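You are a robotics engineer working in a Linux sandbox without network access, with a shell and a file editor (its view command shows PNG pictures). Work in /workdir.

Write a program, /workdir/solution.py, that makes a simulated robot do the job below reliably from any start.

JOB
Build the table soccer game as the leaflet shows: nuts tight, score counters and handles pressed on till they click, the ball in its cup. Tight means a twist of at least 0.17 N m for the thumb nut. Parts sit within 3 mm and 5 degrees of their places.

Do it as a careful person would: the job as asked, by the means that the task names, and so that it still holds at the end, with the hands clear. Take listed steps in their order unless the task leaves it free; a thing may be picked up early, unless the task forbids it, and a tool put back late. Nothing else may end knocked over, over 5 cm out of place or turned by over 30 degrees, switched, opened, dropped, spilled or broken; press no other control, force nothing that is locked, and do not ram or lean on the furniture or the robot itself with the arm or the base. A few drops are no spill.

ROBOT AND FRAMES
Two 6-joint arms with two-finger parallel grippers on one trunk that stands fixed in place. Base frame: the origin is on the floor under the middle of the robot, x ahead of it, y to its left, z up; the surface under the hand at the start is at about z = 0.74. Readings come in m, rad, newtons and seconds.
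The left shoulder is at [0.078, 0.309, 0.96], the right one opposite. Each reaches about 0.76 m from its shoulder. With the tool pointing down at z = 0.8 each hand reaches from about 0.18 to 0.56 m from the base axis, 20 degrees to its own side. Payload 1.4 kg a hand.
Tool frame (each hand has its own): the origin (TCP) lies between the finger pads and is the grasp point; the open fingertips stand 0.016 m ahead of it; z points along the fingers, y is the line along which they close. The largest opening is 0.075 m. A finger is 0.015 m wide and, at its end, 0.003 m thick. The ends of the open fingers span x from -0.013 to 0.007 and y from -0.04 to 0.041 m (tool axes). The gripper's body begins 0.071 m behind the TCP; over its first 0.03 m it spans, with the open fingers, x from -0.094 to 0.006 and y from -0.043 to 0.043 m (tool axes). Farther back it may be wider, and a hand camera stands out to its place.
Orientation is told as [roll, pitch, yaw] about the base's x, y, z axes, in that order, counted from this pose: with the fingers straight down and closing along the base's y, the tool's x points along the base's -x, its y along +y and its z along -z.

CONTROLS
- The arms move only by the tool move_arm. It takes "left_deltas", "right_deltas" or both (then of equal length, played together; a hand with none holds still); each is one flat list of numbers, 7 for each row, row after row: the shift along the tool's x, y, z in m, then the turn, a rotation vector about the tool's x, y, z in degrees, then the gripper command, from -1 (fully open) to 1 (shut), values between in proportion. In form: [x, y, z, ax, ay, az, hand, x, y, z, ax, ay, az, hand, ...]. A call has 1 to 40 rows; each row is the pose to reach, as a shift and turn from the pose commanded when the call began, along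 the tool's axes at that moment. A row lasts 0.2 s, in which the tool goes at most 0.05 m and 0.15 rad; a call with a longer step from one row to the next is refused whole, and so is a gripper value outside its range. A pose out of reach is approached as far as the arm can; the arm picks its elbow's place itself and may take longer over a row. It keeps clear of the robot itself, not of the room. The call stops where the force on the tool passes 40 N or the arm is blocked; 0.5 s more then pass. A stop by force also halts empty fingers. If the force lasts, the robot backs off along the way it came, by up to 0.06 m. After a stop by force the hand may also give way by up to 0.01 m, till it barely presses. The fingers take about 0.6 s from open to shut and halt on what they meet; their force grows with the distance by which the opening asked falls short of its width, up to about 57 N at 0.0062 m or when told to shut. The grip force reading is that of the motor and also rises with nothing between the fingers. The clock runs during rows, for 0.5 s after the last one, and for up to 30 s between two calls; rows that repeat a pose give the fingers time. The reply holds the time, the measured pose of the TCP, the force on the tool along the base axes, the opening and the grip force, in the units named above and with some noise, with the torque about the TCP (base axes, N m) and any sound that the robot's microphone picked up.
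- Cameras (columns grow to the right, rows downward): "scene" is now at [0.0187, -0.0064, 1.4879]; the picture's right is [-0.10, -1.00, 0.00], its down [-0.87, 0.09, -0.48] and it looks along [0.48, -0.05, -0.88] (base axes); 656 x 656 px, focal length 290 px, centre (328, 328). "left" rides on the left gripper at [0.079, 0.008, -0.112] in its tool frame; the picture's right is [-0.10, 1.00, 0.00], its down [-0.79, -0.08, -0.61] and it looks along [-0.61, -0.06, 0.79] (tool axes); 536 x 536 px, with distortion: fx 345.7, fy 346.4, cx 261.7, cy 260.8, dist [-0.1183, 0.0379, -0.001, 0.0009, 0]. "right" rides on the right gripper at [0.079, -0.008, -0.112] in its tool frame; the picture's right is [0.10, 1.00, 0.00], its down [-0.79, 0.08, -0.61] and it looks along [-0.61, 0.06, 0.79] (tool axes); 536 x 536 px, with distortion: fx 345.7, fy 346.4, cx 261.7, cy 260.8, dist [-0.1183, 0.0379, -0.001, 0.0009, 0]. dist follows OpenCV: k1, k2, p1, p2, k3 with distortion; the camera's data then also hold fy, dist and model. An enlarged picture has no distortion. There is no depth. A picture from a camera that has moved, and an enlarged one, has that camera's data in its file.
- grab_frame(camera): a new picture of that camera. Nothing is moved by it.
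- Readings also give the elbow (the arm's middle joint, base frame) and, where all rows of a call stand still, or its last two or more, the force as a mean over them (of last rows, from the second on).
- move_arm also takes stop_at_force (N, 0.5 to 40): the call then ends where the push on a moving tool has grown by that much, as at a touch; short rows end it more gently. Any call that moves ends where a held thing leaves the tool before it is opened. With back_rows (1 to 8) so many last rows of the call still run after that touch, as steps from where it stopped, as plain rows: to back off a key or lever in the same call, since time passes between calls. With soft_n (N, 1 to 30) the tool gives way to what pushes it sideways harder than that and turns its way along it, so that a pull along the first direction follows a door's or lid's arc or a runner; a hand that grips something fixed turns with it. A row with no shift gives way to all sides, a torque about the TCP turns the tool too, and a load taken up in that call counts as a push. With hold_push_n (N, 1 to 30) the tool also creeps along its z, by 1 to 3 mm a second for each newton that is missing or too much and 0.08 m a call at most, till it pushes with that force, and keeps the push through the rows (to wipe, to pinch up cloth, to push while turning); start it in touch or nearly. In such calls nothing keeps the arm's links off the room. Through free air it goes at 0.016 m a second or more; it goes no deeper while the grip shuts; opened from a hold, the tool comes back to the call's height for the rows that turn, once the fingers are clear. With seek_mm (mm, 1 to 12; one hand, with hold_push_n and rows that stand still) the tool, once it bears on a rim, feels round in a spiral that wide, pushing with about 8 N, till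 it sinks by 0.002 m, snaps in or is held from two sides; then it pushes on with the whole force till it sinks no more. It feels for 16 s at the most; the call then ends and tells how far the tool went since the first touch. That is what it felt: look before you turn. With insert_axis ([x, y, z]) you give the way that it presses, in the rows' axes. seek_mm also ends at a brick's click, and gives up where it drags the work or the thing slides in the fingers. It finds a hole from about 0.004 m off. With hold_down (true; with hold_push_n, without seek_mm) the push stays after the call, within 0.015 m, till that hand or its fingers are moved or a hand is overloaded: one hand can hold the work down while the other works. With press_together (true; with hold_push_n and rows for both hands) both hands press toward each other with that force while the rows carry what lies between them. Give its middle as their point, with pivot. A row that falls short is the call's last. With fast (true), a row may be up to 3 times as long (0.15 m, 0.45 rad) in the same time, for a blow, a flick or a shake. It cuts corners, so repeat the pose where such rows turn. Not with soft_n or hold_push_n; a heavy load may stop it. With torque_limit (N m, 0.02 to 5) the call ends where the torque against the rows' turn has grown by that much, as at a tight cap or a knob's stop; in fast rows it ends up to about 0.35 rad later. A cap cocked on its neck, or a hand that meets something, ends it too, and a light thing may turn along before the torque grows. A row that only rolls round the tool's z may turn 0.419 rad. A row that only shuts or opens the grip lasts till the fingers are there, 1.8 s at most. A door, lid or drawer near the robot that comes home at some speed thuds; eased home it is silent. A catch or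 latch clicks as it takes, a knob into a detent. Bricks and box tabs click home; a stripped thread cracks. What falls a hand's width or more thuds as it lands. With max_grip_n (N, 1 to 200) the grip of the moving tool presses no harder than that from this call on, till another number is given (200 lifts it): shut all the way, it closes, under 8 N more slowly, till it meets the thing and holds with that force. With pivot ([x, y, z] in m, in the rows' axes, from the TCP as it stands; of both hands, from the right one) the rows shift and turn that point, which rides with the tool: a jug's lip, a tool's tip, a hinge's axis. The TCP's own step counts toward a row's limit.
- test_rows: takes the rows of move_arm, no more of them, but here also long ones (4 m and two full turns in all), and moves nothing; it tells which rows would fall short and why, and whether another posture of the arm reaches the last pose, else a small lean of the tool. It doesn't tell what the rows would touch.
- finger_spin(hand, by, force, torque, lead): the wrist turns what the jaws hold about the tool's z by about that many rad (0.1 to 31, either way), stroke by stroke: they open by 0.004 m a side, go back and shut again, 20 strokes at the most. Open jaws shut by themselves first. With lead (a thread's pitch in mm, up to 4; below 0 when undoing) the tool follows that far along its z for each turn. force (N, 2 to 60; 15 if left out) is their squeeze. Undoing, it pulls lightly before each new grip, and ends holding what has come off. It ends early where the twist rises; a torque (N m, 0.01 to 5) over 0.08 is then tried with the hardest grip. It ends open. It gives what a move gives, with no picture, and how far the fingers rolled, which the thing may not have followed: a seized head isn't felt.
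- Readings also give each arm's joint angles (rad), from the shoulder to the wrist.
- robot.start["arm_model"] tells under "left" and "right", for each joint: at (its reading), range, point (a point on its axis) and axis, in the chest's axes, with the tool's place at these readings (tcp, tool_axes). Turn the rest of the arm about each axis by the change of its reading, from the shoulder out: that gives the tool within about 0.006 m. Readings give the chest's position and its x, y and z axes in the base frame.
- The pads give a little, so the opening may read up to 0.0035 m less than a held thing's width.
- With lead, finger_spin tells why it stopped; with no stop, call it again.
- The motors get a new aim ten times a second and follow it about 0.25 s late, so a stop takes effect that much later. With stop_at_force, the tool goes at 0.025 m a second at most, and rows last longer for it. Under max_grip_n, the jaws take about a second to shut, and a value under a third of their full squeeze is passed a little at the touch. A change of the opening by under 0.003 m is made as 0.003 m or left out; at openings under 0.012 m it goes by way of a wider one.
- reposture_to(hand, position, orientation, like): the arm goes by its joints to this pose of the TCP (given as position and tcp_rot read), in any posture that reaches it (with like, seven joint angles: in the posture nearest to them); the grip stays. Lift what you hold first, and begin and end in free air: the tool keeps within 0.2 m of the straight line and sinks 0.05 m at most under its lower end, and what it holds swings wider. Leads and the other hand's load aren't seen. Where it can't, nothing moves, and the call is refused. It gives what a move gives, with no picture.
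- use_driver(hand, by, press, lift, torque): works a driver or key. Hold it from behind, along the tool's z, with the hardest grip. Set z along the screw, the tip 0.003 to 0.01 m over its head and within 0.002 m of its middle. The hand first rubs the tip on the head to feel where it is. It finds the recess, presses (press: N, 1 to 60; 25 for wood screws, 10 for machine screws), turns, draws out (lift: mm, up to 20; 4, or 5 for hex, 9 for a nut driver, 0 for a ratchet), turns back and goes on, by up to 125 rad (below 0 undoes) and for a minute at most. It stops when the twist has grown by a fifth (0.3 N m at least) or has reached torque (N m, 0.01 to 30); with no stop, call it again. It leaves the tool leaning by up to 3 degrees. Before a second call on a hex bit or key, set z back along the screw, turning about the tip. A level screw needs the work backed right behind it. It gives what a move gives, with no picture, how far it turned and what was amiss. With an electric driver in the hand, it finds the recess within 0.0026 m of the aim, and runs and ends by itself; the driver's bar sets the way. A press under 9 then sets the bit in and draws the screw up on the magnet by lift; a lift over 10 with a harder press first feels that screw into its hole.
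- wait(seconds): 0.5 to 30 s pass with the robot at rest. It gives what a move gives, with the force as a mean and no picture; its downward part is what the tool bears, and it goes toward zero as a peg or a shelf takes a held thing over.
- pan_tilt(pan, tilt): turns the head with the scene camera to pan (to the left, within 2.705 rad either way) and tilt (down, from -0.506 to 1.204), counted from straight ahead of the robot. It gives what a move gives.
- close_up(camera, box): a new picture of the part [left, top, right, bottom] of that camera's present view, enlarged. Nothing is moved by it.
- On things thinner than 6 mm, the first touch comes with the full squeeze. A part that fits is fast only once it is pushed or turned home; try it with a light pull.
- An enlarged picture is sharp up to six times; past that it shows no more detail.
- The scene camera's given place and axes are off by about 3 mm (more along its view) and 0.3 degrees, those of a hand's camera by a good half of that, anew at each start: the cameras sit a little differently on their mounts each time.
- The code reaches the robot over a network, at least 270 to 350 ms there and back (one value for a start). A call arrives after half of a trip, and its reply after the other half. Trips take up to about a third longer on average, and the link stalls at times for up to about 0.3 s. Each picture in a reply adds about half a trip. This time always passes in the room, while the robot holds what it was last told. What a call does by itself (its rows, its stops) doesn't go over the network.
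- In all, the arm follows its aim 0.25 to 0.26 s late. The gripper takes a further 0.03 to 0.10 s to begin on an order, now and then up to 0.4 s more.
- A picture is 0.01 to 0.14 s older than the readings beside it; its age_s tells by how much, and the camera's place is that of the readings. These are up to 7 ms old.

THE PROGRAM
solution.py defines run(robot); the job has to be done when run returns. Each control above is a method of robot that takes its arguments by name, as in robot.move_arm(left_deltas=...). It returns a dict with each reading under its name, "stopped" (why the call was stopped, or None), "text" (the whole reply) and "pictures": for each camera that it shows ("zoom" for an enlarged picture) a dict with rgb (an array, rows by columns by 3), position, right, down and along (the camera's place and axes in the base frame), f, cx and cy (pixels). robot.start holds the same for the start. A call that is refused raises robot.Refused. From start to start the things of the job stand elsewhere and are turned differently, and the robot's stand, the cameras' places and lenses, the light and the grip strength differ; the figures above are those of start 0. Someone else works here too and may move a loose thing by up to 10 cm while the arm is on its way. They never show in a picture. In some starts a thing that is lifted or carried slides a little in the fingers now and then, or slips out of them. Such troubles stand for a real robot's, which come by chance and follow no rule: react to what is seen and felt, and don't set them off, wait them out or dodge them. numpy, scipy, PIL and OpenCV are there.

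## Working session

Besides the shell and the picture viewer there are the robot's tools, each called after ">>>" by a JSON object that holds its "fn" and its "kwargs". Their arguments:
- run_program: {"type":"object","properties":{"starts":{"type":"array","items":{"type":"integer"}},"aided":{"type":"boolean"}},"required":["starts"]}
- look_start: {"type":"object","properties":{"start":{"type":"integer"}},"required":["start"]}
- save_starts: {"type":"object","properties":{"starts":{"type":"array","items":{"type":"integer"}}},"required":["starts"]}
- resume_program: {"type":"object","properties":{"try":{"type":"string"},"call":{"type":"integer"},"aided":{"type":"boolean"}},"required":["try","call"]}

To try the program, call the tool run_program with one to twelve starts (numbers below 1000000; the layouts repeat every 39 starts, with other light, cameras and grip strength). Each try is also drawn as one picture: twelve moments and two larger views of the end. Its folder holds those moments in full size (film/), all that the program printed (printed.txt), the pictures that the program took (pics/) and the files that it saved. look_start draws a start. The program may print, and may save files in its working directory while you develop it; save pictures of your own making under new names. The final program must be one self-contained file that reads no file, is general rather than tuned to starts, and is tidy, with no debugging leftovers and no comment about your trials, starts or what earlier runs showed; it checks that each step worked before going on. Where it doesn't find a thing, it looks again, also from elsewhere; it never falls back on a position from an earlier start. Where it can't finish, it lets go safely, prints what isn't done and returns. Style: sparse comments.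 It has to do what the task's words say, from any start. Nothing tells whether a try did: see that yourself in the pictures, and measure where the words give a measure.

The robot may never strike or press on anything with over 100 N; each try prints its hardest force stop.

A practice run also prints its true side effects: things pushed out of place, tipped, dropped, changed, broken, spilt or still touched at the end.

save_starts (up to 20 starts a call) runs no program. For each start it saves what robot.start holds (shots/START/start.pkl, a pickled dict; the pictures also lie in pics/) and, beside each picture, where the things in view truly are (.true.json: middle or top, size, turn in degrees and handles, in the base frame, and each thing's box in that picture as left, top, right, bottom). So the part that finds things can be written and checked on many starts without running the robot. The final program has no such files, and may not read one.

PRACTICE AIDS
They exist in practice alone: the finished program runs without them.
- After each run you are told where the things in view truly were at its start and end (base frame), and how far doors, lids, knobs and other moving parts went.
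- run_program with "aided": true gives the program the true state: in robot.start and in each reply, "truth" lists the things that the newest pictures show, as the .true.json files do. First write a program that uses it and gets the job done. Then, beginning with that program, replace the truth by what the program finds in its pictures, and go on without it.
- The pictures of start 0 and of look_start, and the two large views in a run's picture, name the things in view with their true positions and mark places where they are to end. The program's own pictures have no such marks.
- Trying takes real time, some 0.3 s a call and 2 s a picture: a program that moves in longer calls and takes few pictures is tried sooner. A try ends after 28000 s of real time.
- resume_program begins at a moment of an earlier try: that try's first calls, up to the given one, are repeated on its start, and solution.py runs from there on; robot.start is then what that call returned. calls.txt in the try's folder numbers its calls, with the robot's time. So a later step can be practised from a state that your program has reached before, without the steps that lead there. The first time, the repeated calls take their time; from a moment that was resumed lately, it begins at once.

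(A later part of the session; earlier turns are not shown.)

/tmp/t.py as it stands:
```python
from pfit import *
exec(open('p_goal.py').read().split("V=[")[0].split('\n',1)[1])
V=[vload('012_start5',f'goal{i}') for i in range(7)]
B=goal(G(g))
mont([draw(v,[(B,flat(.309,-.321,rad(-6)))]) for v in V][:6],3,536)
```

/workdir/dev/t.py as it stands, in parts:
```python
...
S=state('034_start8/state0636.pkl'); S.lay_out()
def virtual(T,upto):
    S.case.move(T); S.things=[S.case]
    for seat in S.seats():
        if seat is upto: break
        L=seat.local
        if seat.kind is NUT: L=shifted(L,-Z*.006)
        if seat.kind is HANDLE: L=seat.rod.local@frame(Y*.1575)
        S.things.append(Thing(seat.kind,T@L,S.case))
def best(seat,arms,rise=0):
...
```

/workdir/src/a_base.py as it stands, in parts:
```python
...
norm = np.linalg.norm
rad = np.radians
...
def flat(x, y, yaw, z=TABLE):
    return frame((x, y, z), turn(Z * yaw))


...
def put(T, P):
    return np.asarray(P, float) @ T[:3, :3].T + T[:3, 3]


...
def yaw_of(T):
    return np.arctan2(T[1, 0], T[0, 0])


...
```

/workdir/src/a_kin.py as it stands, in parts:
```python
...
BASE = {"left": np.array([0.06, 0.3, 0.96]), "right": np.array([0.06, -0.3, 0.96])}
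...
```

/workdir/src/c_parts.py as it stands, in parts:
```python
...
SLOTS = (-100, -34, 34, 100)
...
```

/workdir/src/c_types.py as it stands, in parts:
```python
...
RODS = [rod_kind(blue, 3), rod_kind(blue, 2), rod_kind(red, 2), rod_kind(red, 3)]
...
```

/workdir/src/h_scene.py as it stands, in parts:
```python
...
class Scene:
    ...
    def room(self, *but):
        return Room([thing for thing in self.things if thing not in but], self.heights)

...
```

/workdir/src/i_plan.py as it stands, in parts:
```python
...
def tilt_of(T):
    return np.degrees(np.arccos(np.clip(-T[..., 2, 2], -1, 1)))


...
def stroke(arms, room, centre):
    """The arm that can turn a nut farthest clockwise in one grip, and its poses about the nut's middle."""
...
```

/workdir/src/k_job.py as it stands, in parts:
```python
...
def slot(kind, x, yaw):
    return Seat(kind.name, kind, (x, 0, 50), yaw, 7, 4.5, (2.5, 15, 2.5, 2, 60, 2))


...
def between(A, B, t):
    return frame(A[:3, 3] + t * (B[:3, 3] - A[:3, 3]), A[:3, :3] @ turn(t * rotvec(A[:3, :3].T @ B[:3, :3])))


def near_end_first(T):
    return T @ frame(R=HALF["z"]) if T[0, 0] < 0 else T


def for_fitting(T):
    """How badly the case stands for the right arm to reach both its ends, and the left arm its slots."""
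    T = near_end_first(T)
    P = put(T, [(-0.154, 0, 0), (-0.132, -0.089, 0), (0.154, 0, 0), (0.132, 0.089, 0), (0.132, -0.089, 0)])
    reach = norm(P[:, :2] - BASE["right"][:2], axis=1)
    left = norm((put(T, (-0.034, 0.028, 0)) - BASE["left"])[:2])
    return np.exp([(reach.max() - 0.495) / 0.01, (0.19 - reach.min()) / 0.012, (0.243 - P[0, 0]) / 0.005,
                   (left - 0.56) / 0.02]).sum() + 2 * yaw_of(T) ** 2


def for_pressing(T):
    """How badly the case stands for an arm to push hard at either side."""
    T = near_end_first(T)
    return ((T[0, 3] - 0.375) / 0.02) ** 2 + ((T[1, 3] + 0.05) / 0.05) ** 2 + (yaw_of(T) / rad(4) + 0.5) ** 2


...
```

```bash
cd /workdir && cat src/h_scene.py src/i_plan.py
```

```text
# ---------------------------------------------------------------- the scene

CRUISE = TABLE + 0.11
PARK = {"left": frame((0.28, 0.42, 0.97), DOWN), "right": frame((0.28, -0.42, 0.97), DOWN)}
REACH = np.minimum(*(norm(CELLS - base[:2], axis=2) for base in BASE.values()))


class Trouble(Exception):
    pass


def cells(P):
    return tuple(np.moveaxis(np.clip(np.rint((P[..., :2] - CORNER) / CELL).astype(int), 0, np.array(GRID) - 1), -1, 0))


def footprint(bodies):
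    mask = np.zeros(GRID, np.uint8)
    for body, T, *_ in bodies:
        cv2.fillConvexPoly(mask, cv2.convexHull(np.int32((put(T, body.corners)[:, 1::-1] - CORNER[::-1]) / CELL + 0.5)), 1)
    return mask > 0


def distance_from(mask):
    return cv2.distanceTransform(np.uint8(~mask), cv2.DIST_L2, 5) * CELL


class Thing:
    """A body whose pose is kept relative to what carries it: a hand, another thing or nothing."""

    def __init__(self, kind, pose, base=None):
        self.kind, self.body = kind, kind.body
        self.move(pose, base)
        self.faced, self.fast = kind not in (GOAL, HANDLE), False

    def move(self, pose, base=None):
        self.base, self.local = base, pose if base is None else inv(base.pose) @ pose

    @property
    def pose(self):
        return self.local if self.base is None else self.base.pose @ self.local

    def box(self, margin=0.0):
        return put(self.pose, list(itertools.product(*zip(self.body.low - margin, self.body.high + margin))))


class Room:
    """What a hand or a part could run into."""

    def __init__(self, things, heights):
        self.things, self.heights = [(t.body, inv(t.pose), t.box(0.02)) for t in things], heights
        self.points = np.concatenate([put(t.pose, t.body.p) for t in things])

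    def around(self, body, T):
        """The clearance of a body, up to 0.02 m, from all but the table."""
        P = put(T, np.r_[body.p, body.corners])
        tall = self.heights[cells(P)]
        least = np.min(P[:, 2] - TABLE - tall, initial=0.02, where=tall > 0)
        for other, back, bounds in self.things:
            near = P[np.all((P > bounds.min(0)) & (P < bounds.max(0)), 1)]
            if len(near):
                least = min(least, other.distance(put(back, near)).min())
        near = put(inv(T), self.points[self.points[:, 2] > P[:, 2].min() - 0.01])
        near = near[np.all((near > body.low - 0.02) & (near < body.high + 0.02), 1)]
        return min(least, body.distance(near).min()) if len(near) else least


class Scene:
    """What is known of the table, and the ways to move over it and learn more."""

    def __init__(self, robot):
        self.arms = self.left, self.right = Arm(robot, "left"), Arm(robot, "right")
        self.calibration = Calibration(self.arms)
        self.things, self.album = [], []
        self.table = CELLS[..., 0] > 0.15
        self.heights = np.float32((CELLS[..., 0] > 0.7) | (CELLS[..., 1] > 0.52)) * 0.22

    def other(self, arm):
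        return self.right if arm is self.left else self.left

    def bodies(self, *but):
        return [(thing.body, thing.pose, 2 * MM) for thing in self.things if thing not in but]

    def room(self, *but):
        return Room([thing for thing in self.things if thing not in but], self.heights)

    def look(self, arm, points=None):
        picture = arm.snap(points)
        screens = [(hand_at(round(arm.width / MM), False), arm.pose, 2 * MM), *self.other(arm).bulk()]
        view = View(picture, arm.pose @ arm.eye, screens, self.bodies(), self.table, arm.shade)
        view.arm, view.q, arm.shade = arm, arm.q, view.shade
        return view

    def headroom(self, T, points):
        """How far these points of the tool stay above the cruising height and above all that is tall."""
        P = put(T, points)
        return (P[:, 2] - np.maximum(CRUISE, TABLE + self.heights[cells(P)] + 0.02)).min()

    def load(self, arm):
        """What a hand should be holding, if anything."""
        return next((thing for thing in self.things if thing.base is arm), None)

    def travel(self, arm, T, rest=2, alone=True):
        """Up, across and down to a pose; if alone, with the other arm out of the way."""
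        def raised(T):
            return arm.lifted(T, max(extra - self.headroom(T, points), 0))

        if alone:
            self.park(self.other(arm))
        load, points = self.load(arm), np.r_[arm.hand.corners, arm.hand.p[::3]]
        if load:
            points = np.r_[points, put(load.local, load.body.p[::5])]
        for extra in (0, 0.04):
            if not arm.exact:
                arm.glide(raised(arm.pose))
                arm.anchor()
            A, A2, B2 = arm.pose, raised(arm.pose), raised(T)
            path = arm.paced([arm.reading_for(raised(arm.pose_at(q))) for q in np.linspace(*map(arm.reading_for, (A2, B2)), 12)])
            if norm(gap(A, A2)) > 0.003:
                path = arm.line(A, A2) + path
            if norm(gap(T, B2)) > 0.003:
                path += arm.line(B2, T)
            if arm.follow(path, rest=rest):
                return
            if load and not arm.holding():
                raise Trouble(f"the {load.kind.name} was dropped")
        raise Trouble("a move was cut short")

    def park(self, arm):
        if norm(gap(arm.pose, PARK[arm.side])[:3]) > 0.05:
            self.travel(arm, PARK[arm.side], 0, False)

    # ------------------------------------------------------------ the first survey

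    def discover(self, arm, kind, places):
        """Looks for a landmark from here, and then over each of these places."""
        for place in [None, *places]:
            if place is not None:
                self.travel(arm, arm.viewpoints(np.array([*place, TABLE]), 0.36, (15, 30))[0])
            view = self.look(arm)
            self.album.append(view)
            found = find_landmark(view, kind)
            if found.score > 0.6 and found.count > 250:
                thing = Thing(kind, found.pose)
                thing.mark = self.calibration.landmark(found.pose)
                self.things.append(thing)
                self.sighted(view, found, thing)
                return thing
        raise Trouble(f"the {kind.name} was not found")

    def sighted(self, view, found, landmark):
        self.calibration.add(view, found, landmark.mark)
        for thing in self.things:
            thing.move(self.calibration.pose(thing.mark))
        for view in self.album:
            view.pose = view.arm.pose_at(view.q) @ view.arm.eye

    def calibrate(self, arm, count):
        """Looks at the landmarks from the postures that tell most about the arm's errors."""
        calibration, done = self.calibration, []
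        for _ in range(count):
            offers = []
            for thing, (distance, x) in itertools.product(self.things, ((0.25, -0.08), (0.3, 0.04), (0.38, 0), (0.45, 0))):
                for T in arm.viewpoints(thing.pose[:3, 3] + [x, 0, 0.03], distance, (0, 20, 40, 55), range(-180, 180, 30)):
                    q = arm.reading_for(T)
                    if self.headroom(T, arm.hand.corners) > 0.03 and all(np.abs(q - p).max() > 0.35 for p in done):
                        A, noise = calibration.linear(arm, q, thing.pose, thing.mark)
                        news = np.linalg.solve(noise + loose(0.3, 0.1), A @ calibration.spread @ A.T)
                        offers.append((np.linalg.slogdet(np.eye(6) + news)[1] - 0.6 * np.abs(q - arm.q).max(), T, thing))
            if not offers:
                return
            _, T, thing = max(offers, key=lambda offer: offer[0])
            self.travel(arm, T)
            done.append(arm.q)
            view = self.look(arm)
            self.album.append(view)
            found = fit([view], thing.body, thing.pose, calibration.doubt(view, thing.pose, thing.mark))
            if found.score < 0.62:
                found = max(found, find_landmark(view, thing.kind), key=lambda f: f.score)
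            if found.score > 0.6 and found.count > 150:
                self.sighted(view, found, thing)

    def sweep(self, arm, wanted, most, before=(), distance=0.31):
        """Yields views that between them cover the wanted cells, as far as this arm can see them."""
        def covered(eye):
            q = put(inv(eye), P)
            far, (x, y) = norm(q, axis=1), q[:, :2].T / np.abs(q[:, 2])
            return (q[:, 2] > 0) & (np.abs(x) < 0.7) & (y > -0.72) & (y < -0.08) & (far < 0.47) & (eye[2, 3] - TABLE > 0.62 * far)

        P = GROUND[::8, ::8][wanted[::8, ::8]]
        enough = min(12, 0.15 * len(P))
        for view in before:
            P = P[~covered(view.pose)]
        targets = np.unique(np.round(P / 0.1), axis=0) * [0.1, 0.1, 0] + Z * TABLE
        T = np.array([T for p in targets for T in arm.viewpoints(p, distance, (5, 25, 40), range(-180, 180, 45))
                      if self.headroom(T, arm.hand.corners) > 0.01])
        covers = np.array([covered(t @ arm.eye) for t in T])
        for _ in range(most if len(T) else 0):
            best = np.argmax(covers.sum(1) / (1.5 + np.abs(joints(arm.side, T) - arm.q).max(1)))
            if covers[best].sum() <= enough:
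                return
            arm.opening = OPEN
            self.travel(arm, T[best])
            covers = covers[:, ~covers[best]]
            yield self.look(arm)

    def survey(self):
        wanted = self.table & (REACH < 0.76) & (np.abs(CELLS[..., 1]) < 0.62)
        self.park(self.left)
        self.case = self.discover(self.right, CASE, [(0.45, -0.15), (0.45, -0.35), (0.45, 0)])
        self.calibrate(self.right, 7)
        self.album += self.sweep(self.right, wanted & (CELLS[..., 1] < 0), 8, self.album)
        self.park(self.right)
        rack = self.discover(self.left, FULL_RACK, [(0.42, 0.42), (0.58, 0.42), (0.45, 0.2)])
        self.calibrate(self.left, 9)
        self.album += self.sweep(self.left, wanted, 8, self.album)
        self.rack = Thing(RACK, rack.pose)
        self.things = [self.case, self.rack]
        self.things += [Thing(kind, rack.pose @ frame(np.array([x, 0, 45]) * MM), self.rack) for kind, x in zip(RODS, RACKED)]
        chart = Chart(self.album, self.bodies())
        self.map_table(chart)
        self.collect(chart, LOOSE, [0])
        self.map_heights(chart)

    def map_table(self, chart):
        clear = cv2.morphologyEx(np.uint8(chart.layer() > 0.7), cv2.MORPH_OPEN, np.ones((7, 7)))
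        taken = footprint(self.bodies())
        labels = cv2.connectedComponents(clear | (distance_from(taken) < 0.015), connectivity=4)[1]
        top = np.isin(labels, labels[taken]) & (clear > 0)
        self.table = cv2.fillConvexPoly(np.zeros(GRID, np.uint8), cv2.convexHull(np.argwhere(top)[:, ::-1].copy()), 1) > 0

    def map_heights(self, chart):
        """Carves the space over unexplained cells wherever a view looked through it at the bare table."""
        x, y = np.moveaxis(CELLS, -1, 0)
        margins = (x > 0.64) & (y > -0.45) | (x > 0.28) & (y > self.rack.pose[1, 3])
        solid = margins & (chart.layer() < 0.4) & (distance_from(footprint(self.bodies())) > 0.03)
        through = [cv2.erode(np.uint8(view.bare & free), np.ones((5, 5))) for view, free in zip(chart.views, chart.free)]
        heights = np.zeros(GRID, np.float32)
        for level in np.arange(0.02, 0.25, 0.02):
            for view, mask in zip(chart.views, through):
                if view.pose[2, 3] > TABLE + level + 0.03:
                    ahead = (GROUND + Z * level - view.pose[:3, 3]) @ view.pose[:3, 2] > 0.03
                    solid &= ~(ahead & (view.from_above(mask, level) > 0.9))
            heights[cv2.morphologyEx(np.uint8(solid), cv2.MORPH_OPEN, np.ones((5, 5))) > 0] = level + 0.02
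        self.heights = cv2.dilate(heights, np.ones((7, 7)))

    def collect(self, chart, wanted, rests=None):
        """Adds, of each kind, up to so many things that the chart shows and that are not yet known."""
        offers, added = [], []
        allowed = distance_from(self.table) < 0.01
        for kind, count in wanted.items():
            for likeness, T in chart.spot(kind, rests, count=count + 16):
                if allowed[cells(T[:3, 3])]:
                    found, overlap = chart.examine(kind, T)
                    if found.score > 0.3 and overlap > 0.5:
                        offers.append((likeness * found.score * overlap, Thing(kind, kind.settled(found.pose))))
        for worth, thing in sorted(offers, key=lambda offer: -offer[0]):
            own = footprint([(thing.body, thing.pose)])
            shared = (own & footprint([(t.body, t.pose) for t in added])).sum() / own.sum()
            if worth > 0.12 and shared < 0.25 and sum(t.kind is thing.kind for t in added) < wanted[thing.kind]:
                added.append(thing)
                log("found", thing.kind.name, thing.pose[:2, 3] * 1000, round(np.degrees(yaw_of(thing.pose))), round(worth, 2))
        self.things += added
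        return added


# ---------------------------------------------------------------- choosing grips and stopovers

class Hop:
    """One carry: the hand, its pose on the thing, the openings at either end, and where the thing goes.

    stop counts among the stopovers and is negative at the end of the way; cost is that of the whole way.
    """

    def __init__(self, arm, grasp, width, openings, pose, stop, cost):
        self.arm, self.grasp, self.width, self.openings = arm, grasp, width, openings
        self.pose, self.stop, self.cost = pose, stop, cost


def tilt_of(T):
    return np.degrees(np.arccos(np.clip(-T[..., 2, 2], -1, 1)))


def efforts(arms, kind, poses):
    """For each pose of a thing, and each arm and grip in turn: how awkward that is, or inf."""
    costs = np.full((len(poses), len(arms), len(kind.grasps)), np.inf, np.float32)
    lowest = np.array([put(G, hand_at(round(width / MM) + 6).corners) for G, width in zip(kind.grasps, kind.widths)])
    attitudes, group = np.unique(np.round(poses[:, 2], 4) + 0.0, axis=0, return_inverse=True)
    for k, up in enumerate(attitudes):
        level = np.abs(kind.grasps[:, :3, 1] @ up[:3]) < 0.1
        usable = np.flatnonzero(level & ((lowest @ up[:3]).min(1) + up[3] > TABLE + 1.2 * MM))
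        rows = np.flatnonzero(group.ravel() == k)
        for part in np.array_split(rows, 1 + len(rows) * len(usable) // 30000):
            W = poses[part, None] @ kind.grasps[usable]
            for a, arm in enumerate(arms):
                slack = arm.slack(W)
                cost = kind.costs[usable] + (tilt_of(W) / 35) ** 2 + 1.2 * np.exp(-np.maximum(slack, 0) / 0.07)
                costs[part[:, None], a, usable] = np.where((slack > 0.035) & roomy(arm.side, W), cost, np.inf)
    return costs.reshape(len(poses), -1)


def widest(room, W, width):
    """The opening with which the hand fits round a thing here, and what the lack of space costs."""
    for margin, cost in ((16, 0), (10, 0.4), (6, 1)):
        opening = min(round(width / MM) + margin, 75)
        clear = room.around(hand_at(opening), W)
        if clear > 1.5 * MM:
            return opening * MM, cost + 0.5 * (clear < 4 * MM)
    return None, np.inf


def route(arms, room, thing, ends, stops=None, lean=50):
    """The first carry on the easiest way to one of the ends, or None.

    ends: poses and their costs. stops: poses to set it down in on the way, those it then lies in, and their costs.
    """
    kind, count = thing.kind, len(ends[0])
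    stops = stops or (np.zeros((0, 4, 4)), np.zeros((0, 4, 4)), np.zeros(0))
    start = thing.pose if thing.base else kind.settled(thing.pose)
    places = np.r_[[start], stops[1]], np.r_[ends[0], stops[0]]
    take, give = costs = [efforts(arms, kind, poses) for poses in places]
    finals, openings = places[1][:count, None] @ kind.grasps, {}
    give[:count][np.tile(tilt_of(finals) > lean, len(arms))] = np.inf
    for _ in range(1000):
        value = np.r_[ends[1], np.full(len(stops[2]), np.inf)].astype(np.float32)
        for _ in range(5 if len(stops[2]) else 1):
            onward = give + value[:, None]
            total = take + onward.min(0) + 2
            value[count:] = total[1:].min(1) + stops[2]
        if np.isinf(total[0].min()):
            return None
        chain, at = [], 0
        while not chain or at > 0:
            grip = total[at].argmin()
            to = onward[:, grip].argmin()
            chain += [(0, at, grip), (1, to, grip)]
            at = to - count + 1
        worse = 0
        for key in chain:
            if key not in openings:
                side, node, grip = key
                g = grip % len(kind.grasps)
                W = places[side][node] @ kind.grasps[g]
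                opening, extra = widest(room, W, kind.widths[g])
                alike = np.argwhere(np.abs(finals - W).max((2, 3)) < 1e-6) if side and node < count else [(node, g)]
                for (n, g), a in itertools.product(alike, range(len(arms))):
                    openings[side, n, a * len(kind.grasps) + g] = opening
                    costs[side][n, a * len(kind.grasps) + g] += extra
                worse += extra
        if not worse:
            _, to, grip = chain[1]
            a, g = divmod(grip, len(kind.grasps))
            log("route", kind.name, len(chain) // 2, "hops", round(float(total[0].min()), 1), arms[a].side, len(openings), "checks", places[1][to][:2, 3] * 1000,
                "tilts", tilt_of(start @ kind.grasps[g]).round(), tilt_of(places[1][to] @ kind.grasps[g]).round())
            return Hop(arms[a], kind.grasps[g], kind.widths[g], [openings[key] for key in chain[:2]], places[1][to], to - count, total[0].min())


def free_spots(kind, taken):
    """Ways to set a thing down clear of the taken cells: as placed, as it then lies, and how cramped."""
    space, rng = distance_from(taken), np.random.default_rng(0)
    P = GROUND[48:190:6, 70:440:6].reshape(-1, 3)
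    P = P[space[cells(P)] > 0.015]
    outline = kind.body.p[::max(len(kind.body.p) // 60, 1)]
    placed = np.array([flat(0, 0, rad(yaw), 0) @ poise for yaw in range(0, 360, 15) for poise in kind.poises])
    lying = np.array([shifted(kind.settled(T), -Z * TABLE) for T in placed])
    way, at = rng.integers(len(placed), size=20000), rng.integers(len(P), size=20000)
    clear = space[cells(np.array([put(T, outline) for T in lying])[way] + P[at, None])].min(1)
    best = np.argsort(-np.minimum(clear, 0.04) - 0.025 * rng.random(len(clear)))[:160000 // len(kind.grasps)]
    best = best[clear[best] > 0.012]
    placed, lying = placed[way[best]], lying[way[best]]
    placed[:, :3, 3] += P[at[best]]
    lying[:, :3, 3] += P[at[best]]
    return placed, lying, np.maximum(0.04 - clear[best], 0) * 40 + 3 * norm(placed[:, 2, :3] - lying[:, 2, :3], axis=1)


def touching(point, way, attitudes):
    """The poses, with these attitudes, in which the tip of the shut fingers meets a face that looks against the way."""
    corners = box(-12, 2, -3, 3, 16, 16)[0] * MM @ np.transpose(attitudes, (0, 2, 1))
    depths = corners @ way
    deepest = depths.max(1, keepdims=True)
    weights = np.exp((depths - deepest) / 0.002)
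    contact = np.sum(corners * weights[..., None], 1) / weights.sum(1, keepdims=True)
    poses = np.tile(np.eye(4), (len(attitudes), 1, 1))
    poses[:, :3, :3], poses[:, :3, 3] = attitudes, point - contact - way * (deepest - contact @ way[:, None])
    return poses


def leaning(toward, swings, tilts):
    """Attitudes of the tool that point down and toward a level direction, at every roll."""
    return [turn(Z * swing) @ turn(np.cross(toward, Z) * tilt) @ turn(Z * roll) @ DOWN
            for tilt in rad(tilts) for swing in rad(swings) for roll in rad(range(0, 360, 15))]


def underside(poses, body):
    return (poses[..., 2, :3] @ body.corners.T).min(-1) + poses[..., 2, 3] - TABLE


def poke(arm, room, point, way):
    """The pose in which shut fingers can push hardest on a face that looks against the way, and how hard."""
    hand = hand_at(0)
    if abs(way[2]) > 0.5:
        attitudes = leaning(X, range(0, 360, 60), (1, 8, 15))
    else:
        attitudes = leaning(way, (-25, -12, 0, 12, 25), (42, 50, 58, 66, 75))
    poses = touching(point, way, attitudes)
    poses = poses[(arm.slack(poses) > 0.08) & roomy(arm.side, poses) & (underside(poses, hand) > 0.02)]
    for force, T in sorted(((arm.strength(T, way), T) for T in poses), key=lambda offer: -offer[0] - 5 * (offer[1][:3, 2] @ way)):
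        back = shifted(T, -0.02 * way)
        if arm.slack(back) > 0.05 and min(room.around(hand, shifted(T, -0.004 * way)), room.around(hand, back)) > 0.0025:
            return T, force
    return None, 0.0


def stroke(arms, room, centre):
    """The arm that can turn a nut farthest clockwise in one grip, and its poses about the nut's middle."""
    best = 1, None, None
    for arm, tilt in itertools.product(arms, (0, -7, 7, -14, 14, 21)):
        grasp = grasps((0, 0, 0), Y, 24.6, 2.5, tilts=[tilt])[0][0]
        poses = np.array([frame(R=turn(-Z * a)) @ grasp for a in rad(range(0, 360, 6))])
        W = frame(centre) @ poses
        fine = (arm.slack(W) > 0.06) & roomy(arm.side, W)
        if rad(6 * fine.sum() - 2 * abs(tilt)) > best[0]:
            fine[fine] = [room.around(hand_at(42), T) > 0.002 for T in W[fine]]
            order = np.roll(np.arange(len(fine)), -fine.argmin())
            for run in np.split(order, np.flatnonzero(~fine[order])):
                best = max(best, (rad(6 * len(run) - 2 * abs(tilt)), arm, poses[run[1:]]), key=lambda offer: offer[0])
    return best[1:]


def tow(arms, room, thing, fixed, taken):
    """A way to drag a thing under shut fingers to where it is easier to grip: the arm, its pose and the shift.

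    The thing keeps off the fixed cells, and if it can off the taken ones.
    """
    kind, T, hand = thing.kind, thing.kind.settled(thing.pose), hand_at(0)
    shifts = np.array([turn(Z * a)[:, 0] * far for a in rad(range(0, 360, 12)) for far in np.arange(0.03, 0.22, 0.02)])
    ends = np.array([shifted(T, d) for d in shifts])
    swept = cells(put(T, kind.body.p[::max(len(kind.body.p) // 80, 1)]) + np.linspace(0.15, 1, 12)[:, None, None, None] * shifts[:, None])
    clear = distance_from(taken)[swept].min(2)
    beyond = np.maximum(REACH[cells(ends[:, :3, 3])] - 0.52, 0)
    costs = np.minimum(efforts(arms, kind, ends).min(1), 5) + 15 * beyond + 6 * norm(shifts, axis=1)
    costs += 50 * np.maximum(0.03 - clear[-1], 0) + 6 * np.mean(clear < 0.004, 0) + 100 * fixed[swept].any((0, 2))
    long = kind.body.high * np.eye(3)[kind.body.high.argmax()]
    middle = put(T, (kind.body.low + kind.body.high) / 2)
    middle[2] = put(T, kind.body.corners)[:, 2].max()
    offers = []
    for arm, share in itertools.product(arms, (0, -0.4, 0.4, -0.8, 0.8) if long.max() > 0.025 else (0,)):
        point = middle + T[:3, :3] @ long * share * [1, 1, 0]
        poses = touching(point, -Z, leaning(unit((point - BASE[arm.side]) * [1, 1, 0]), (-30, -15, 0, 15, 30), range(15, 68, 6)))
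        for W in poses[(arm.slack(poses) > 0.03) & (underside(poses, hand) > middle[2] - TABLE - 0.003)]:
            offers.append((1.5 * abs(share) + tilt_of(W) / 40 + 0.03 / arm.slack(W), arm, W))
    offers = (offer for offer in sorted(offers, key=lambda offer: offer[0]) if room.around(hand, offer[2]) > 0.004)
    best = 50, None
    for extra, arm, W in itertools.islice(offers, 60):
        for i in np.argsort(costs)[:40]:
            end = shifted(W, shifts[i])
            if costs[i] + extra < best[0] and arm.slack(end) > 0.05 and roomy(arm.side, end) and all(
                    room.around(hand, shifted(W, shifts[i] * t)) > 0.003 for t in (1, 0.75, 0.5, 0.25)):
                best = costs[i] + extra, (arm, W, shifts[i])
    return best[1]
```

```bash
cd /workdir && cat src/d_fit.py; for f in build.py rec.py ck.py x3.py x7.py go.py lg.sh t.py t2.py sub.py env.py fv.py; do echo "#### $f"; cat dev/$f; done
```

```text
# ---------------------------------------------------------------- fitting models to pictures

class View:
    """A picture without distortion, its camera's pose and what hides things in it.

    Its colours are scaled so that the table, seen between the known things, has one shade all over.
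    """

    def __init__(self, picture, pose, screens, known, table, shade):
        self.f = picture["f"]
        self.centre = np.array([picture["cx"], picture["cy"]]) - 0.5
        self.size = np.array(picture["rgb"].shape[1::-1])
        self.pose = pose
        self.screens = [(body, inv(pose) @ T, grow) for body, T, grow in screens]
        self.open = ~self.shadow(screens)
        image = cv2.GaussianBlur(picture["rgb"].astype(np.float32), (0, 0), 0.7)
        small, free = (cv2.resize(np.float32(a), None, fx=1 / 8, fy=1 / 8, interpolation=cv2.INTER_AREA)
                       for a in (image, self.open & ~self.shadow(known)))
        uv = np.dstack(np.meshgrid(*map(np.arange, free.shape[::-1]))) * 8 + 3.5
        likely = weight = (wood(small) * (free > 0.99) * table[cells(self.on_level(uv, TABLE))])[..., None]
        blur = min(0.005 * self.f / max(pose[2, 3] - TABLE, 0.1), 25)
        for _ in range(3):
            ground = cv2.GaussianBlur(small * weight, (0, 0), blur) + 0.005 * shade
            ground /= cv2.GaussianBlur(weight, (0, 0), blur)[..., None] + 0.005
            weight = likely * np.exp(-np.sum((np.log((small + 6) / (ground + 6)) / 0.2) ** 2, 2, keepdims=True))
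        self.shade = np.float32((np.sum(small * weight, (0, 1)) + 2000 * shade) / (weight.sum() + 2000))
        self.image = np.uint8(np.clip(image * cv2.resize(WOOD / ground, tuple(self.size)) + 0.5, 0, 255))
        self.bare = bare(image, self.image)

    def pixels(self, P):
        q = put(inv(self.pose), P)
        return q[..., :2] / np.maximum(q[..., 2:], 1e-3) * self.f + self.centre

    def rays(self, uv):
        d = (np.asarray(uv, float) - self.centre) / self.f
        return np.concatenate([d, np.ones_like(d[..., :1])], -1) @ self.pose[:3, :3].T

    def on_level(self, uv, z):
        d, eye = self.rays(uv), self.pose[:3, 3]
        return eye + d * ((z - eye[2]) / np.minimum(d[..., 2:], -1e-3))

    def shows(self, P, others=(), border=3):
        uv = self.pixels(P)
        ok = np.all((uv > border) & (uv < self.size - 1 - border), 1)
        for body, T, grow in [*((body, self.pose @ T, grow) for body, T, grow in self.screens), *others]:
            Ti = inv(T)
            if ok.any():
                ok[ok] = ~body.hides(put(Ti, P[ok]), put(Ti, self.pose[:3, 3]), grow)
        return ok

    def sample(self, uv):
        grid = np.float32(uv).reshape(len(uv), -1, 2)
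        out = cv2.remap(self.image, grid, None, cv2.INTER_LINEAR, borderMode=cv2.BORDER_REPLICATE)
        return np.float32(out).reshape(uv.shape[:-1] + (-1,))

    def likeness(self, kind, T, others):
        """How much of what can be seen of a thing's main patch has its colour."""
        P = put(T, kind.dots)
        P = P[self.shows(P, others)]
        return kind.patches[0][0](self.sample(self.pixels(P))).sum() / (len(P) + 1) if len(P) else 0.0

    def shadow(self, bodies):
        """Which pixels are covered by these bodies, each grown by its margin."""
        mask = np.zeros(self.size[::-1], np.uint8)
        for body, T, grow in bodies:
            for solid in body.solids:
                q = put(inv(self.pose) @ T, solid.reshape(-1, 3))
                if q[:, 2].max() > 0.02:
                    uv = np.clip(q[:, :2] / np.maximum(q[:, 2:], 0.02) * self.f + self.centre, -3000, 3000)
                    hull = cv2.convexHull(np.int32(uv * 8))
                    cv2.fillConvexPoly(mask, hull, 1, shift=3)
                    if grow > 0:
                        width = 2 * grow * self.f / max(q[:, 2].mean(), 0.05)
                        cv2.polylines(mask, [hull], True, 1, int(width) + 1, shift=3)
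        return mask > 0

    def from_above(self, values, level):
        """Pixel values laid out on the table's grid, as if they lay at this height."""
        lens = np.array([[self.f, 0, self.centre[0]], [0, self.f, self.centre[1]], [0, 0, 1]])
        grid = np.array([[0, CELL, CORNER[0]], [CELL, 0, CORNER[1]], [0, 0, TABLE + level], [0, 0, 1]])
        H = lens @ inv(self.pose)[:3] @ grid
        return cv2.warpPerspective(np.float32(values), H, GRID[::-1], flags=cv2.INTER_LINEAR | cv2.WARP_INVERSE_MAP)

    def sharpness(self, P):
        """How well points on the table show: about 1 from straight above at 0.3 m, 0 if behind or far."""
        d = np.float32(P - self.pose[:3, 3])
        far = norm(d, axis=-1)
        return (d @ self.pose[:3, 2] > 0.03) * (d[..., 2] / far) ** 2 * (0.3 / np.maximum(far, 0.2)) ** 2 * (far < 0.65)


def edge_samples(view, body, T, others):
    """Visible edge samples: index, pixel, outward normal, outline flag, pixels per step of the body."""
    i, rim = body.seen(put(inv(T), view.pose[:3, 3]))
    ok = view.shows(put(T, body.p[i]), others)
    i, rim = i[ok], rim[ok]
    C = inv(view.pose) @ T
    q, d = put(C, body.p[i]), body.dir[i] @ C[:3, :3].T
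    along = d[:, :2] - q[:, :2] / q[:, 2:] * d[:, 2:]
    n = unit(along)[:, ::-1] * [1, -1]
    g = np.c_[n, -np.sum(n * q[:, :2], 1) / q[:, 2]] * (view.f / q[:, 2:]) @ C[:3, :3]
    side = np.where(np.sum(g * (body.n1[i] + body.n2[i]), 1) < 0, -1, 1)[:, None]
    n, g = n * side, g * side
    span = norm(along, axis=1) * body.length[i] * view.f / q[:, 2]
    uv = q[:, :2] / q[:, 2:] * view.f + view.centre
    return i, uv, n, rim, np.c_[g, np.cross(body.p[i], g)], np.minimum(span / 6, 1)


def edge_candidates(view, uv, n, stripe, rim, reach, tint, trust):
    """The likeliest edge places along each normal, and their strengths from 0 to 1."""
    s = np.arange(-reach - 4, reach + 5)
    grid = uv[:, None, None] + s[:, None, None] * n[:, None, None] + \
        np.array([-1.5, 0, 1.5])[:, None] * (n[:, ::-1] * [1, -1])[:, None, None]
    patch = view.sample(grid)
    line = patch.mean(2)
    across = norm(patch[:, 4:-4, 2] - patch[:, 4:-4, 0], axis=-1) / 1.5
    strength = norm(line[:, 5:-3] - line[:, 3:-5], axis=-1)
    if stripe.any():
        pale = line[stripe].min(2)
        strength[stripe] = 1.5 * (2 * pale[:, 4:-4] - pale[:, 7:-1] - pale[:, 1:-7]
                                  - np.abs(pale[:, 7:-1] - pale[:, 1:-7]) * 0.7)
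    mid, before, after = strength[:, 1:-1], strength[:, :-2], strength[:, 2:]
    place = s[5:-5] + np.clip(0.5 * (before - after) / np.minimum(before + after - 2 * mid, -1e-3), -0.5, 0.5)
    net = np.maximum(mid - across[:, 1:-1] - 5, 0) * ((mid >= before) & (mid > after))
    power = net / (net + 25)
    if tint is not None:
        own = tint(line)
        inner, outer = own[:, 3:-7], own[:, 7:-3]
        power *= np.where(rim[:, None], (trust + (1 - trust) * inner) * (1 - 0.7 * outer), 0.5 * np.maximum(inner, outer))
    best = np.argsort(-power, 1)[:, :5]
    return np.take_along_axis(place, best, 1), np.take_along_axis(power, best, 1)


class Fit:
    def __init__(self, pose, score=0.0, count=0.0, spread=None):
        self.pose, self.score, self.count = pose, score, count
        self.spread = np.eye(6) if spread is None else spread

    def doubt(self, point=(0, 0, 0)):
        """How far this point of the body may be off."""
        J = np.c_[np.eye(3), np.cross(np.eye(3), point).T]
        return np.sqrt(np.trace(J @ self.spread @ J.T))


def loose(mm, degrees):
    """A covariance of shifts and turns about a body's own axes."""
    return np.diag(np.r_[np.ones(3) * mm * MM, rad(np.ones(3) * degrees)] ** 2 + 1e-12)


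def resting(T, mm, degrees, height=1.5, tilt=0.6):
    """The covariance of a body at T that may have slid and spun on the table."""
    R = np.kron(np.eye(2), T[:3, :3])
    return R.T @ loose([mm, mm, height], [tilt, tilt, degrees]) @ R


def fit(views, body, T0, spread, others=(), tint=None, trust=0.0, rounds=3):
    """The pose near T0 at which the body's edges best meet those in the pictures.

    With a tint, an outline that lacks it on its inner side counts only by the share given as trust.
    """
    root = np.linalg.cholesky(spread + 1e-14 * np.eye(6))
    rng = np.random.default_rng(1)
    z = np.zeros(6)
    for k in range(rounds):
        T, found = nudge(T0, root @ z), []
        for view in views:
            i, uv, n, rim, J, weight = edge_samples(view, body, T, others)
            if len(i) < 6:
                continue
            J = J @ root
            reach = int(np.clip(2.5 * np.percentile(norm(J, axis=1), 80) + 3, 6, 48)) if k == 0 else 7
            weight = weight * np.where(body.kind[i] == 2, 2, 1)
            found.append((J, weight, *edge_candidates(view, uv, n, body.kind[i] == 2, rim, reach, tint, trust)))
        if not found:
            return Fit(T0, spread=spread)
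        J, weight, place, power = (np.concatenate(a) for a in zip(*found))
        place = place + (J @ z)[:, None]

        def match(zs, blur):
            d = place - (zs @ J.T)[..., None]
            return power * np.exp(-0.5 * (d / blur) ** 2), d

        def merit(zs, blur):
            return match(zs, blur)[0].max(-1) @ weight - 0.5 * np.sum(zs ** 2, -1)

        def settle(z, blurs):
            for blur in blurs:
                like, d = match(z, blur)
                like = like / (like.sum(1, keepdims=True) + 0.15) * (weight * 0.5 / blur ** 2)[:, None]
                H = J.T @ (J * like.sum(1)[:, None]) + np.eye(6)
                z = z + np.linalg.solve(H, J.T @ np.sum(like * d, 1) - z)
            return z, H

        if k == 0:
            wide = np.clip(np.median(norm(J, axis=1)) / 3, 1.5, 5)
            zs = np.r_[[z], rng.normal(size=(250, 6)) * 1.1]
            zs = np.r_[[z], zs[np.argsort(-merit(zs, wide))[:5]]]
            zs = np.array([settle(s, np.geomspace(wide, 1, 9))[0] for s in zs])
            z = zs[np.argmax(merit(zs, 1.2))]
        z, H = settle(z, (1.5, 1.0, 0.8, 0.7, 0.7))
    hit = np.minimum(match(z, 1.2)[0].max(1) / 0.4, 1)
    return Fit(nudge(T0, root @ z), hit @ weight / weight.sum(), hit @ weight, root @ np.linalg.inv(H) @ root.T)
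#### build.py
import sys,glob
src=''.join(open(f).read() for f in sorted(glob.glob('/workdir/src/*.py')))
for f in sys.argv[1:]: src+=open(f'/workdir/dev/{f}.py').read()
open('/workdir/solution.py','w').write(src)
compile(src,'solution.py','exec')
print(len(src.splitlines()),'lines')
#### rec.py


# ======================== dev recorder
import pickle, time as _time, traceback
np.set_printoptions(precision=2, suppress=True, linewidth=190)


class Tape:
    def __init__(s, robot):
        s.r, s.start, s.Refused, s.n, s.t = robot, robot.start, robot.Refused, 0, 0.0
        s.f = getattr(robot, 'replay', False) is not True; s.k = 0
        s.keep('start', {}, robot.start); _TAPE[0] = s

    def keep(s, name, k, r, rgb=False):
        if s.f:
            if isinstance(r, dict):
                r = dict(r, pictures={c: {a: b for a, b in p.items() if a != 'rgb' or rgb} for c, p in r.get('pictures', {}).items()})
            with open(f'tape{s.k // 150:02d}.pkl', 'ab') as f: pickle.dump((name, k, r), f)
            s.k += 1

    def __getattr__(s, name):
        def call(**k):
            try:
                r = getattr(s.r, name)(**k)
            except s.Refused as e:
                s.keep(name, k, str(e)); log('REFUSED', name, e); raise
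            s.n += 1; s.t = r.get('time', s.t); s.keep(name, k, r)
            if r.get('stopped'): log('STOPPED', name, r['stopped'])
            if 'out of reach' in r.get('text', ''): log([l for l in r['text'].split('\n') if 'out of reach' in l])
            for key in r:
                if 'sound' in key or 'heard' in key: log(key, r[key])
            return r
        return call


def mmd(g): return np.r_[np.asarray(g[:3]) * 1000, np.degrees(g[3:])]
def truth(r, name): return [t for t in r.get('truth', []) if name in t['name']]
_TAPE = [None]
def log(*a):
    t = _TAPE[0]
    if t is not None and t.f:
        with open('log.txt', 'a') as f: print(f'[{t.n} {t.t:.0f}s]', *a, file=f)
    else: print(*a)
#### ck.py


# ======================== dev checkpoints
import os, sys
def _named():
    g = globals(); out = {}
    for k in [*LOOSE, *RODS, CASE, RACK]: out['K' + k.name] = k; out['B' + k.name] = k.body
    out['KFULL'] = FULL_RACK; out['BFULL'] = FULL_RACK.body
    for n in ('Thing', 'Scene', 'Arm', 'Calibration', 'View', 'Body', 'Hands', 'Planner', 'Job', 'Seat'):
        if n in g: out['C' + n] = g[n]
    return out
def save_state(S, name, album=False):
    ids = {id(v): k for k, v in _named().items()}; ids[id(S.left.robot)] = 'robot'
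    class P(pickle.Pickler):
        def persistent_id(s, o): return ids.get(id(o))
    keep = S.album
    if not album: S.album = []
    with open(name, 'wb') as f: P(f).dump(S.__dict__)
    S.album = keep
def load_state(S, robot, name):
    names = dict(_named(), robot=robot)
    class U(pickle.Unpickler):
        def persistent_load(s, k): return names[k]
    S.__dict__.update(U(open(name, 'rb')).load()); return S
def checkpoint(S, album=False):
    t = _TAPE[0]
    save_state(S, f'state{t.n:04d}.pkl', album); log('CHECKPOINT', t.n)


_measure = Hands.measure
def _logged_measure(self, thing, views, spread, T=None):
    T0 = thing.pose if T is None else T
    found = _measure(self, thing, views, spread, T)
    t = _TAPE[0]
    if t is not None and t.f:
        vs = []
        for v in views:
            new = not hasattr(v, 'vid')
            if new: v.vid = (t.n, id(v))
            vs.append(dict(vid=v.vid, pose=v.pose, f=v.f, centre=v.centre, width=v.arm.width, tool=v.arm.pose_at(v.q),
                           jpg=cv2.imencode('.jpg', v.image[..., ::-1], [1, 96])[1] if new else None))
        with open('fits.pkl', 'ab') as f:
            pickle.dump(dict(n=t.n, kind=thing.kind.name, views=vs, T0=T0, spread=spread, pose=found.pose, score=found.score,
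                             others=[(o.kind.name, o.pose) for o in self.things if o is not thing]), f)
    return found
Hands.measure = _logged_measure
#### x3.py
def run(robot):
    robot = Tape(robot)
    S = Job(robot)
    try:
        S.build()
        for arm in S.arms: S.park(arm)
        log('ALL DONE')
    except Exception:
        log(traceback.format_exc()); print(traceback.format_exc()[-400:]); checkpoint(S)
#### x7.py
def run(robot):
    robot = Tape(robot)
    S = load_state(Job.__new__(Job), robot, '/workdir/runs/' + FROM)
    robot.n = int(FROM[-8:-4])
    old = {k: [s.thing for s in v] for k, v in S.__dict__.items() if isinstance(v, list) and v and isinstance(v[0], Seat)}
    S.lay_out()
    for k, v in old.items():
        for seat, thing in zip(getattr(S, k), v): seat.thing = thing
    try:
        exec(TODO, dict(globals(), S=S, L=S.left, R=S.right, robot=robot))
    except Exception:
        log(traceback.format_exc()); print(traceback.format_exc()[-600:])
#### go.py
# go.py STATEFILE 'code' : builds a resume program
import sys,subprocess
open('/workdir/dev/_cfg.py','w').write(f"FROM={sys.argv[1]!r}\nTODO={sys.argv[2]!r}\n")
subprocess.run(['python3','/workdir/dev/build.py','rec','ck','_cfg','x7'])
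#### lg.sh
#!/bin/bash
# lg.sh [run] [width] : log of the newest (or given) run without the fits
d=$(ls -d /workdir/runs/${1}*_start* | tail -1); echo $d; grep -v "  fit " $d/log.txt | cut -c1-${2:-170}
#### t.py
from env import *
import builtins
log=lambda *a: None
import env; env.log=log
S=state('034_start8/state0636.pkl'); S.lay_out()
def virtual(T,upto):
    S.case.move(T); S.things=[S.case]
    for seat in S.seats():
        if seat is upto: break
        L=seat.local
        if seat.kind is NUT: L=shifted(L,-Z*.006)
        if seat.kind is HANDLE: L=seat.rod.local@frame(Y*.1575)
        S.things.append(Thing(seat.kind,T@L,S.case))
def best(seat,arms,rise=0):
    ends=S.case.pose@seat.ends; room=S.room()
    c=efforts(arms,seat.kind,ends); c2=efforts(arms,seat.kind,np.array([shifted(T,Z*rise) for T in ends])) if rise else c
    W=ends[:,None]@seat.kind.grasps; c=np.maximum(c,c2)+seat.costs[:,None]; c[np.tile(tilt_of(W)>seat.lean,len(arms))]=np.inf
    seen=set()
    for i in np.argsort(c.ravel()):
        n,g=divmod(i,c.shape[1]); g%=len(seat.kind.grasps)
        if np.isinf(c.ravel()[i]): break
        k=W[n,g].round(4).tobytes()
        if k in seen: continue
        seen.add(k)
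        if widest(room,W[n,g],seat.kind.widths[g])[0]: return '%.1f'%c.ravel()[i]+('(%d,%d)'%(seat.costs[n]*3,tilt_of(W[n,g])) if seat.kind is BALL else '')
    return ' - '
if __name__=='__main__':
  for x,y,a in [(.39,-.21,20),(.385,-.19,25),(.38,-.18,30),(.375,-.17,35),(.38,-.2,30),(.37,-.17,40),(.395,-.24,30),(.4,-.26,40),(.395,-.26,60)]:
    T=flat(x,y,rad(a)); out=[]
    for seat in S.goals+S.counters:
        virtual(T,seat); out.append(best(seat,S.arms,seat.depth))
    virtual(T,S.rods[0]); out.append('L '+' '.join(best(slot(RODS[0],X_,0),[S.left]) for X_ in SLOTS))
    for seat in S.nuts:
        virtual(T,seat); A,p=stroke(S.arms,S.room(),put(T,seat.local[:3,3]-Z*.006)); out.append(A and '%s%d/%d'%(A.side[0],len(p)*6,tilt_of(p[0])))
    print(x,y,a,'cost %.1f'%for_fitting(T),*out)
#### t2.py
from t import *
for x,y,a in [(.395,-.2,15),(.4,-.2,20),(.405,-.21,20),(.41,-.22,20),(.4,-.19,25),(.405,-.2,25),(.41,-.2,30),(.4,-.19,30),(.42,-.23,25),(.4,-.2,10),(.41,-.24,10)]:
    T=flat(x,y,rad(a)); out=[]
    for seat in S.goals+S.counters:
        virtual(T,seat); out.append(best(seat,S.arms,seat.depth))
    virtual(T,S.rods[0]); out.append('L '+' '.join(best(slot(RODS[0],X_,0),[S.left]) for X_ in SLOTS))
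    for seat in S.nuts:
        virtual(T,seat); A,p=stroke(S.arms,S.room(),put(T,seat.local[:3,3]-Z*.006)); out.append(A and '%s%d/%d'%(A.side[0],len(p)*6,tilt_of(p[0])))
    P=put(T, [(-0.132, 0.089, 0), (0.154, 0, 0), (0.132, 0.089, 0), (0.132, -0.089, 0)])
    print(x,y,a,*out,'| x %.3f'%P[0,0],(norm(P[1:,:2]-BASE['right'][:2],axis=1)*1000).round())
#### sub.py
def sub(p,*pairs):
    p='/workdir/src/'+p; s=open(p).read()
    for a,b in zip(pairs[::2],pairs[1::2]):
        assert s.count(a)==1,(p,a,s.count(a)); s=s.replace(a,b)
    open(p,'w').write(s)
def between(p,a,b,new):
    p='/workdir/src/'+p; s=open(p).read(); assert s.count(a)==1,(a,s.count(a)); i=s.index(a); j=s.index(b,i+1) if b else len(s)
    open(p,'w').write(s[:i]+new+s[j:])
#### env.py
import sys,glob,json,pickle,os,time
sys.path.insert(0,'/workdir/dev')
from PIL import Image
from mont import mont
for _f in sorted(glob.glob('/workdir/src/*.py'))+['/workdir/dev/rec.py','/workdir/dev/ck.py']: exec(compile(open(_f).read(),_f,'exec'))
def tape(d):
    out=[]
    for g in sorted(glob.glob(d+'/tape*.pkl')):
        f=open(g,'rb')
        while True:
            try: out.append(pickle.load(f))
            except Exception: break
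    for c,p in out[0][2]['pictures'].items():
        if os.path.exists(f'{d}/pics/000_{c}.png'): p['rgb']=np.array(Image.open(f'{d}/pics/000_{c}.png').convert('RGB'))
    pics=iter(sorted((p for p in glob.glob(d+'/pics/*_zoom.png')),key=lambda p:int(os.path.basename(p).split('_')[0])))
    for name,k,r in out:
        if name=='close_up' and isinstance(r,dict): r['pictures']['zoom']['file']=next(pics,None)
    return out
def rgb(p): return dict(p,rgb=np.array(Image.open(p['file']).convert('RGB')))
class End(BaseException): pass
class Replay:
    replay=True
    class Refused(Exception): pass
    def __init__(s,d,stop=None): s.T=tape(d); s.start=s.T[0][2]; s.i=0; s.stop=stop; s.warned=False
    def __getattr__(s,name):
        def call(**k):
            s.i+=1
            if s.i>=len(s.T) or s.i==s.stop: raise End()
            n,k0,r=s.T[s.i]
            if n!=name: print('DIVERGED at',s.i,n,name); raise End()
            if isinstance(r,str): raise s.Refused(r)
            if n=='close_up': r=dict(r,pictures={'zoom':rgb(r['pictures']['zoom'])})
            return r
        return call
def draw(view,items,k=1):
    im=cv2.resize(view.image,None,fx=k,fy=k,interpolation=cv2.INTER_CUBIC)
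    for n,(B,T) in enumerate(items):
        i,_=B.seen(put(inv(T),view.pose[:3,3])); i=i[put(inv(view.pose)@T,B.p[i])[:,2]>0.02]
        a=(view.pixels(put(T,B.p[i]-B.dir[i]*B.length[i,None]*.3))+.5)*k-.5; b=(view.pixels(put(T,B.p[i]+B.dir[i]*B.length[i,None]*.3))+.5)*k-.5
        for p,q in zip(a,b):
            if np.abs(np.r_[p,q]).max()<5000: cv2.line(im,tuple((p*16).astype(int)),tuple((q*16).astype(int)),[(0,255,255),(255,0,255),(255,255,0)][n%3],1,cv2.LINE_AA,4)
    return im
class Fake:
    replay=True
    class Refused(Exception): pass
    def __init__(s,start): s.start=start
def state(f,cls=None):
    cls=cls or globals().get('Job',Scene); return load_state(cls.__new__(cls),Fake(None),f if f[0]=='/' else '/workdir/runs/'+f)
def up(m,k=1.2): return cv2.resize(np.ascontiguousarray(np.uint8(np.clip(m,0,255))[::-1,::-1]),None,fx=k,fy=k)
def topview(S,k=1.2):
    im=np.zeros(GRID+(3,)); im[S.table]=(90,80,60); im[...,0]+=S.heights*650
    for t in S.things: im[footprint([(t.body,t.pose)])]={CASE:(0,120,0),RACK:(120,90,0),GOAL:(255,255,255),RAIL:(200,0,200),NUT:(0,255,255),HANDLE:(0,0,0),BALL:(255,200,0),RING:(150,150,150)}.get(t.kind,(255,60,60) if 'red' in t.kind.name else (60,60,255))
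    return up(im,k)
KINDS={k.name:k for k in (*LOOSE,*RODS,CASE,RACK)}
def fits(run):
    out=[]; jp={}; f=open(f'/workdir/runs/{run}/fits.pkl','rb')
    while True:
        try: r=pickle.load(f)
        except Exception: return out
        for v in r['views']: v['jpg']=jp.setdefault(v['vid'],v['jpg'])
        out.append(r)
def mkview(d):
    v=View.__new__(View); v.image=np.ascontiguousarray(cv2.imdecode(d['jpg'],1)[...,::-1]); v.pose,v.f,v.centre=d['pose'],d['f'],d['centre']; v.size=np.array(v.image.shape[1::-1])
    v.screens=[(hand_at(round(d['width']/MM),False),inv(v.pose)@d['tool'],2*MM)]; return v
#### fv.py
# fv.py RUN size n[:kind[:view]] ... : overlays of logged fits (cyan result)
from env import *
F=fits(sys.argv[1]); ims=[]
for a in sys.argv[3:]:
    a=a.split(':')+['','']; rs=[r for r in F if r['n']==int(a[0])]
    r=[r for r in rs if a[1] in r['kind']][-1]; v=mkview(r['views'][int(a[2] or 0)])
    items=[(KINDS[r['kind']].body,r['pose'])]+[(CASE.body,q['pose']) for q in rs if q['kind']=='case' and r['kind']!='case'][-1:]
    im=draw(v,items,1.5); cv2.putText(im,f"{r['n']} {r['score']:.2f}",(5,25),0,.9,(255,255,0),2); ims.append(im)
mont(ims,max(1,1560//int(sys.argv[2])),int(sys.argv[2]))
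```

```bash
cd /workdir/dev && python3 - <<'E'
from sub import *
between('k_job.py','def for_fitting(T):','def for_pressing','''def for_fitting(T):
    """How badly the case stands for the right arm to reach both its ends, and the left arm its slots."""
    T = near_end_first(T)
    P = put(T, [(-0.132, 0.089, 0), (-0.154, 0, 0), (-0.132, -0.089, 0), (0.154, 0, 0), (0.132, 0.089, 0), (0.132, -0.089, 0)])
    reach = norm(P[:, :2] - BASE["right"][:2], axis=1)
    excess = (reach.max() - 0.51) / 0.008, (0.19 - reach.min()) / 0.01, (0.243 - P[:2, 0].min()) / 0.005, (-0.23 - T[1, 3]) / 0.015
    return np.exp(excess).sum() + 2 * yaw_of(T) ** 2


''')
E
cat > t3.py <<'E'
from t import *
offers=sorted(((for_fitting(flat(x,y,rad(a))),x,y,a) for x in np.arange(.36,.45,.005) for y in np.arange(-.28,-.12,.01) for a in range(-30,45,3)))
for c,x,y,a in offers[:3]+offers[20:400:45]:
    T=flat(x,y,rad(a)); out=[]
    for seat in S.goals+S.counters:
        virtual(T,seat); out.append(best(seat,S.arms,seat.depth))
    virtual(T,S.rods[0]); out.append('L '+' '.join(best(slot(RODS[0],X_,0),[S.left]) for X_ in SLOTS))
    for seat in S.nuts:
        virtual(T,seat); A,p=stroke(S.arms,S.room(),put(T,seat.local[:3,3]-Z*.006)); out.append(A and '%s%d/%d'%(A.side[0],len(p)*6,tilt_of(p[0])))
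    print('%.2f %.3f %.3f %d'%(c,x,y,a),*out)
E
OMP_NUM_THREADS=1 python3 t3.py
```

```text
1.44 0.405 -0.210 3 0.0 0.3 0.0 0.1 L 0.8 1.0 1.6 2.4 l234/7 r234/0 r192/14 r234/7
1.45 0.385 -0.170 -30 0.0 0.1 0.0 0.0 L 0.2 0.5  -   -  l234/0 r90/7 r216/14 r240/0
1.49 0.400 -0.200 3 0.0 0.2 0.0 0.1 L 0.6 0.9 1.5 2.3 l234/7 r222/0 r198/14 r234/7
1.64 0.400 -0.210 9 0.0 0.3 0.0 0.1 L 0.8 1.0 1.4 2.0 l234/7 r246/0 r228/7 r234/7
1.90 0.400 -0.220 9 0.0 0.3 0.0 0.1 L 0.9 1.0 1.5 2.2 l234/7 r246/0 r228/7 r234/7
2.10 0.400 -0.220 -9 0.0 0.1 0.0 0.1 L 0.7 1.3 2.3  -  l228/7 r198/7 r204/14 r234/0
2.26 0.410 -0.230 3 0.0 0.4 0.0 0.1 L 0.9 1.4 1.9  -  l234/7 r246/0 r210/14 r228/7
2.39 0.410 -0.230 6 0.0 0.5 0.0 0.2 L 0.9 1.4 1.8 2.5 l234/7 r246/0 r222/14 r228/7
2.52 0.395 -0.200 -3  -  0.1 0.0 0.1 L 0.6 0.9 1.6 2.9 l234/7 r198/7 r204/14 r240/0
2.65 0.405 -0.230 27 0.0 0.2 0.0 0.1 L 1.3 1.3 1.4 1.5 r186/0 r246/0 r234/0 r210/14
2.82 0.385 -0.140 -27 0.0 0.1 0.0 0.1 L 0.1 0.5 1.6  -  l240/0 r90/7 r156/14 r240/0
2.96 0.375 -0.180 -30 0.0 0.0 0.0 0.0 L 0.2 0.5  -   -  l240/0 None r234/7 r240/0
```

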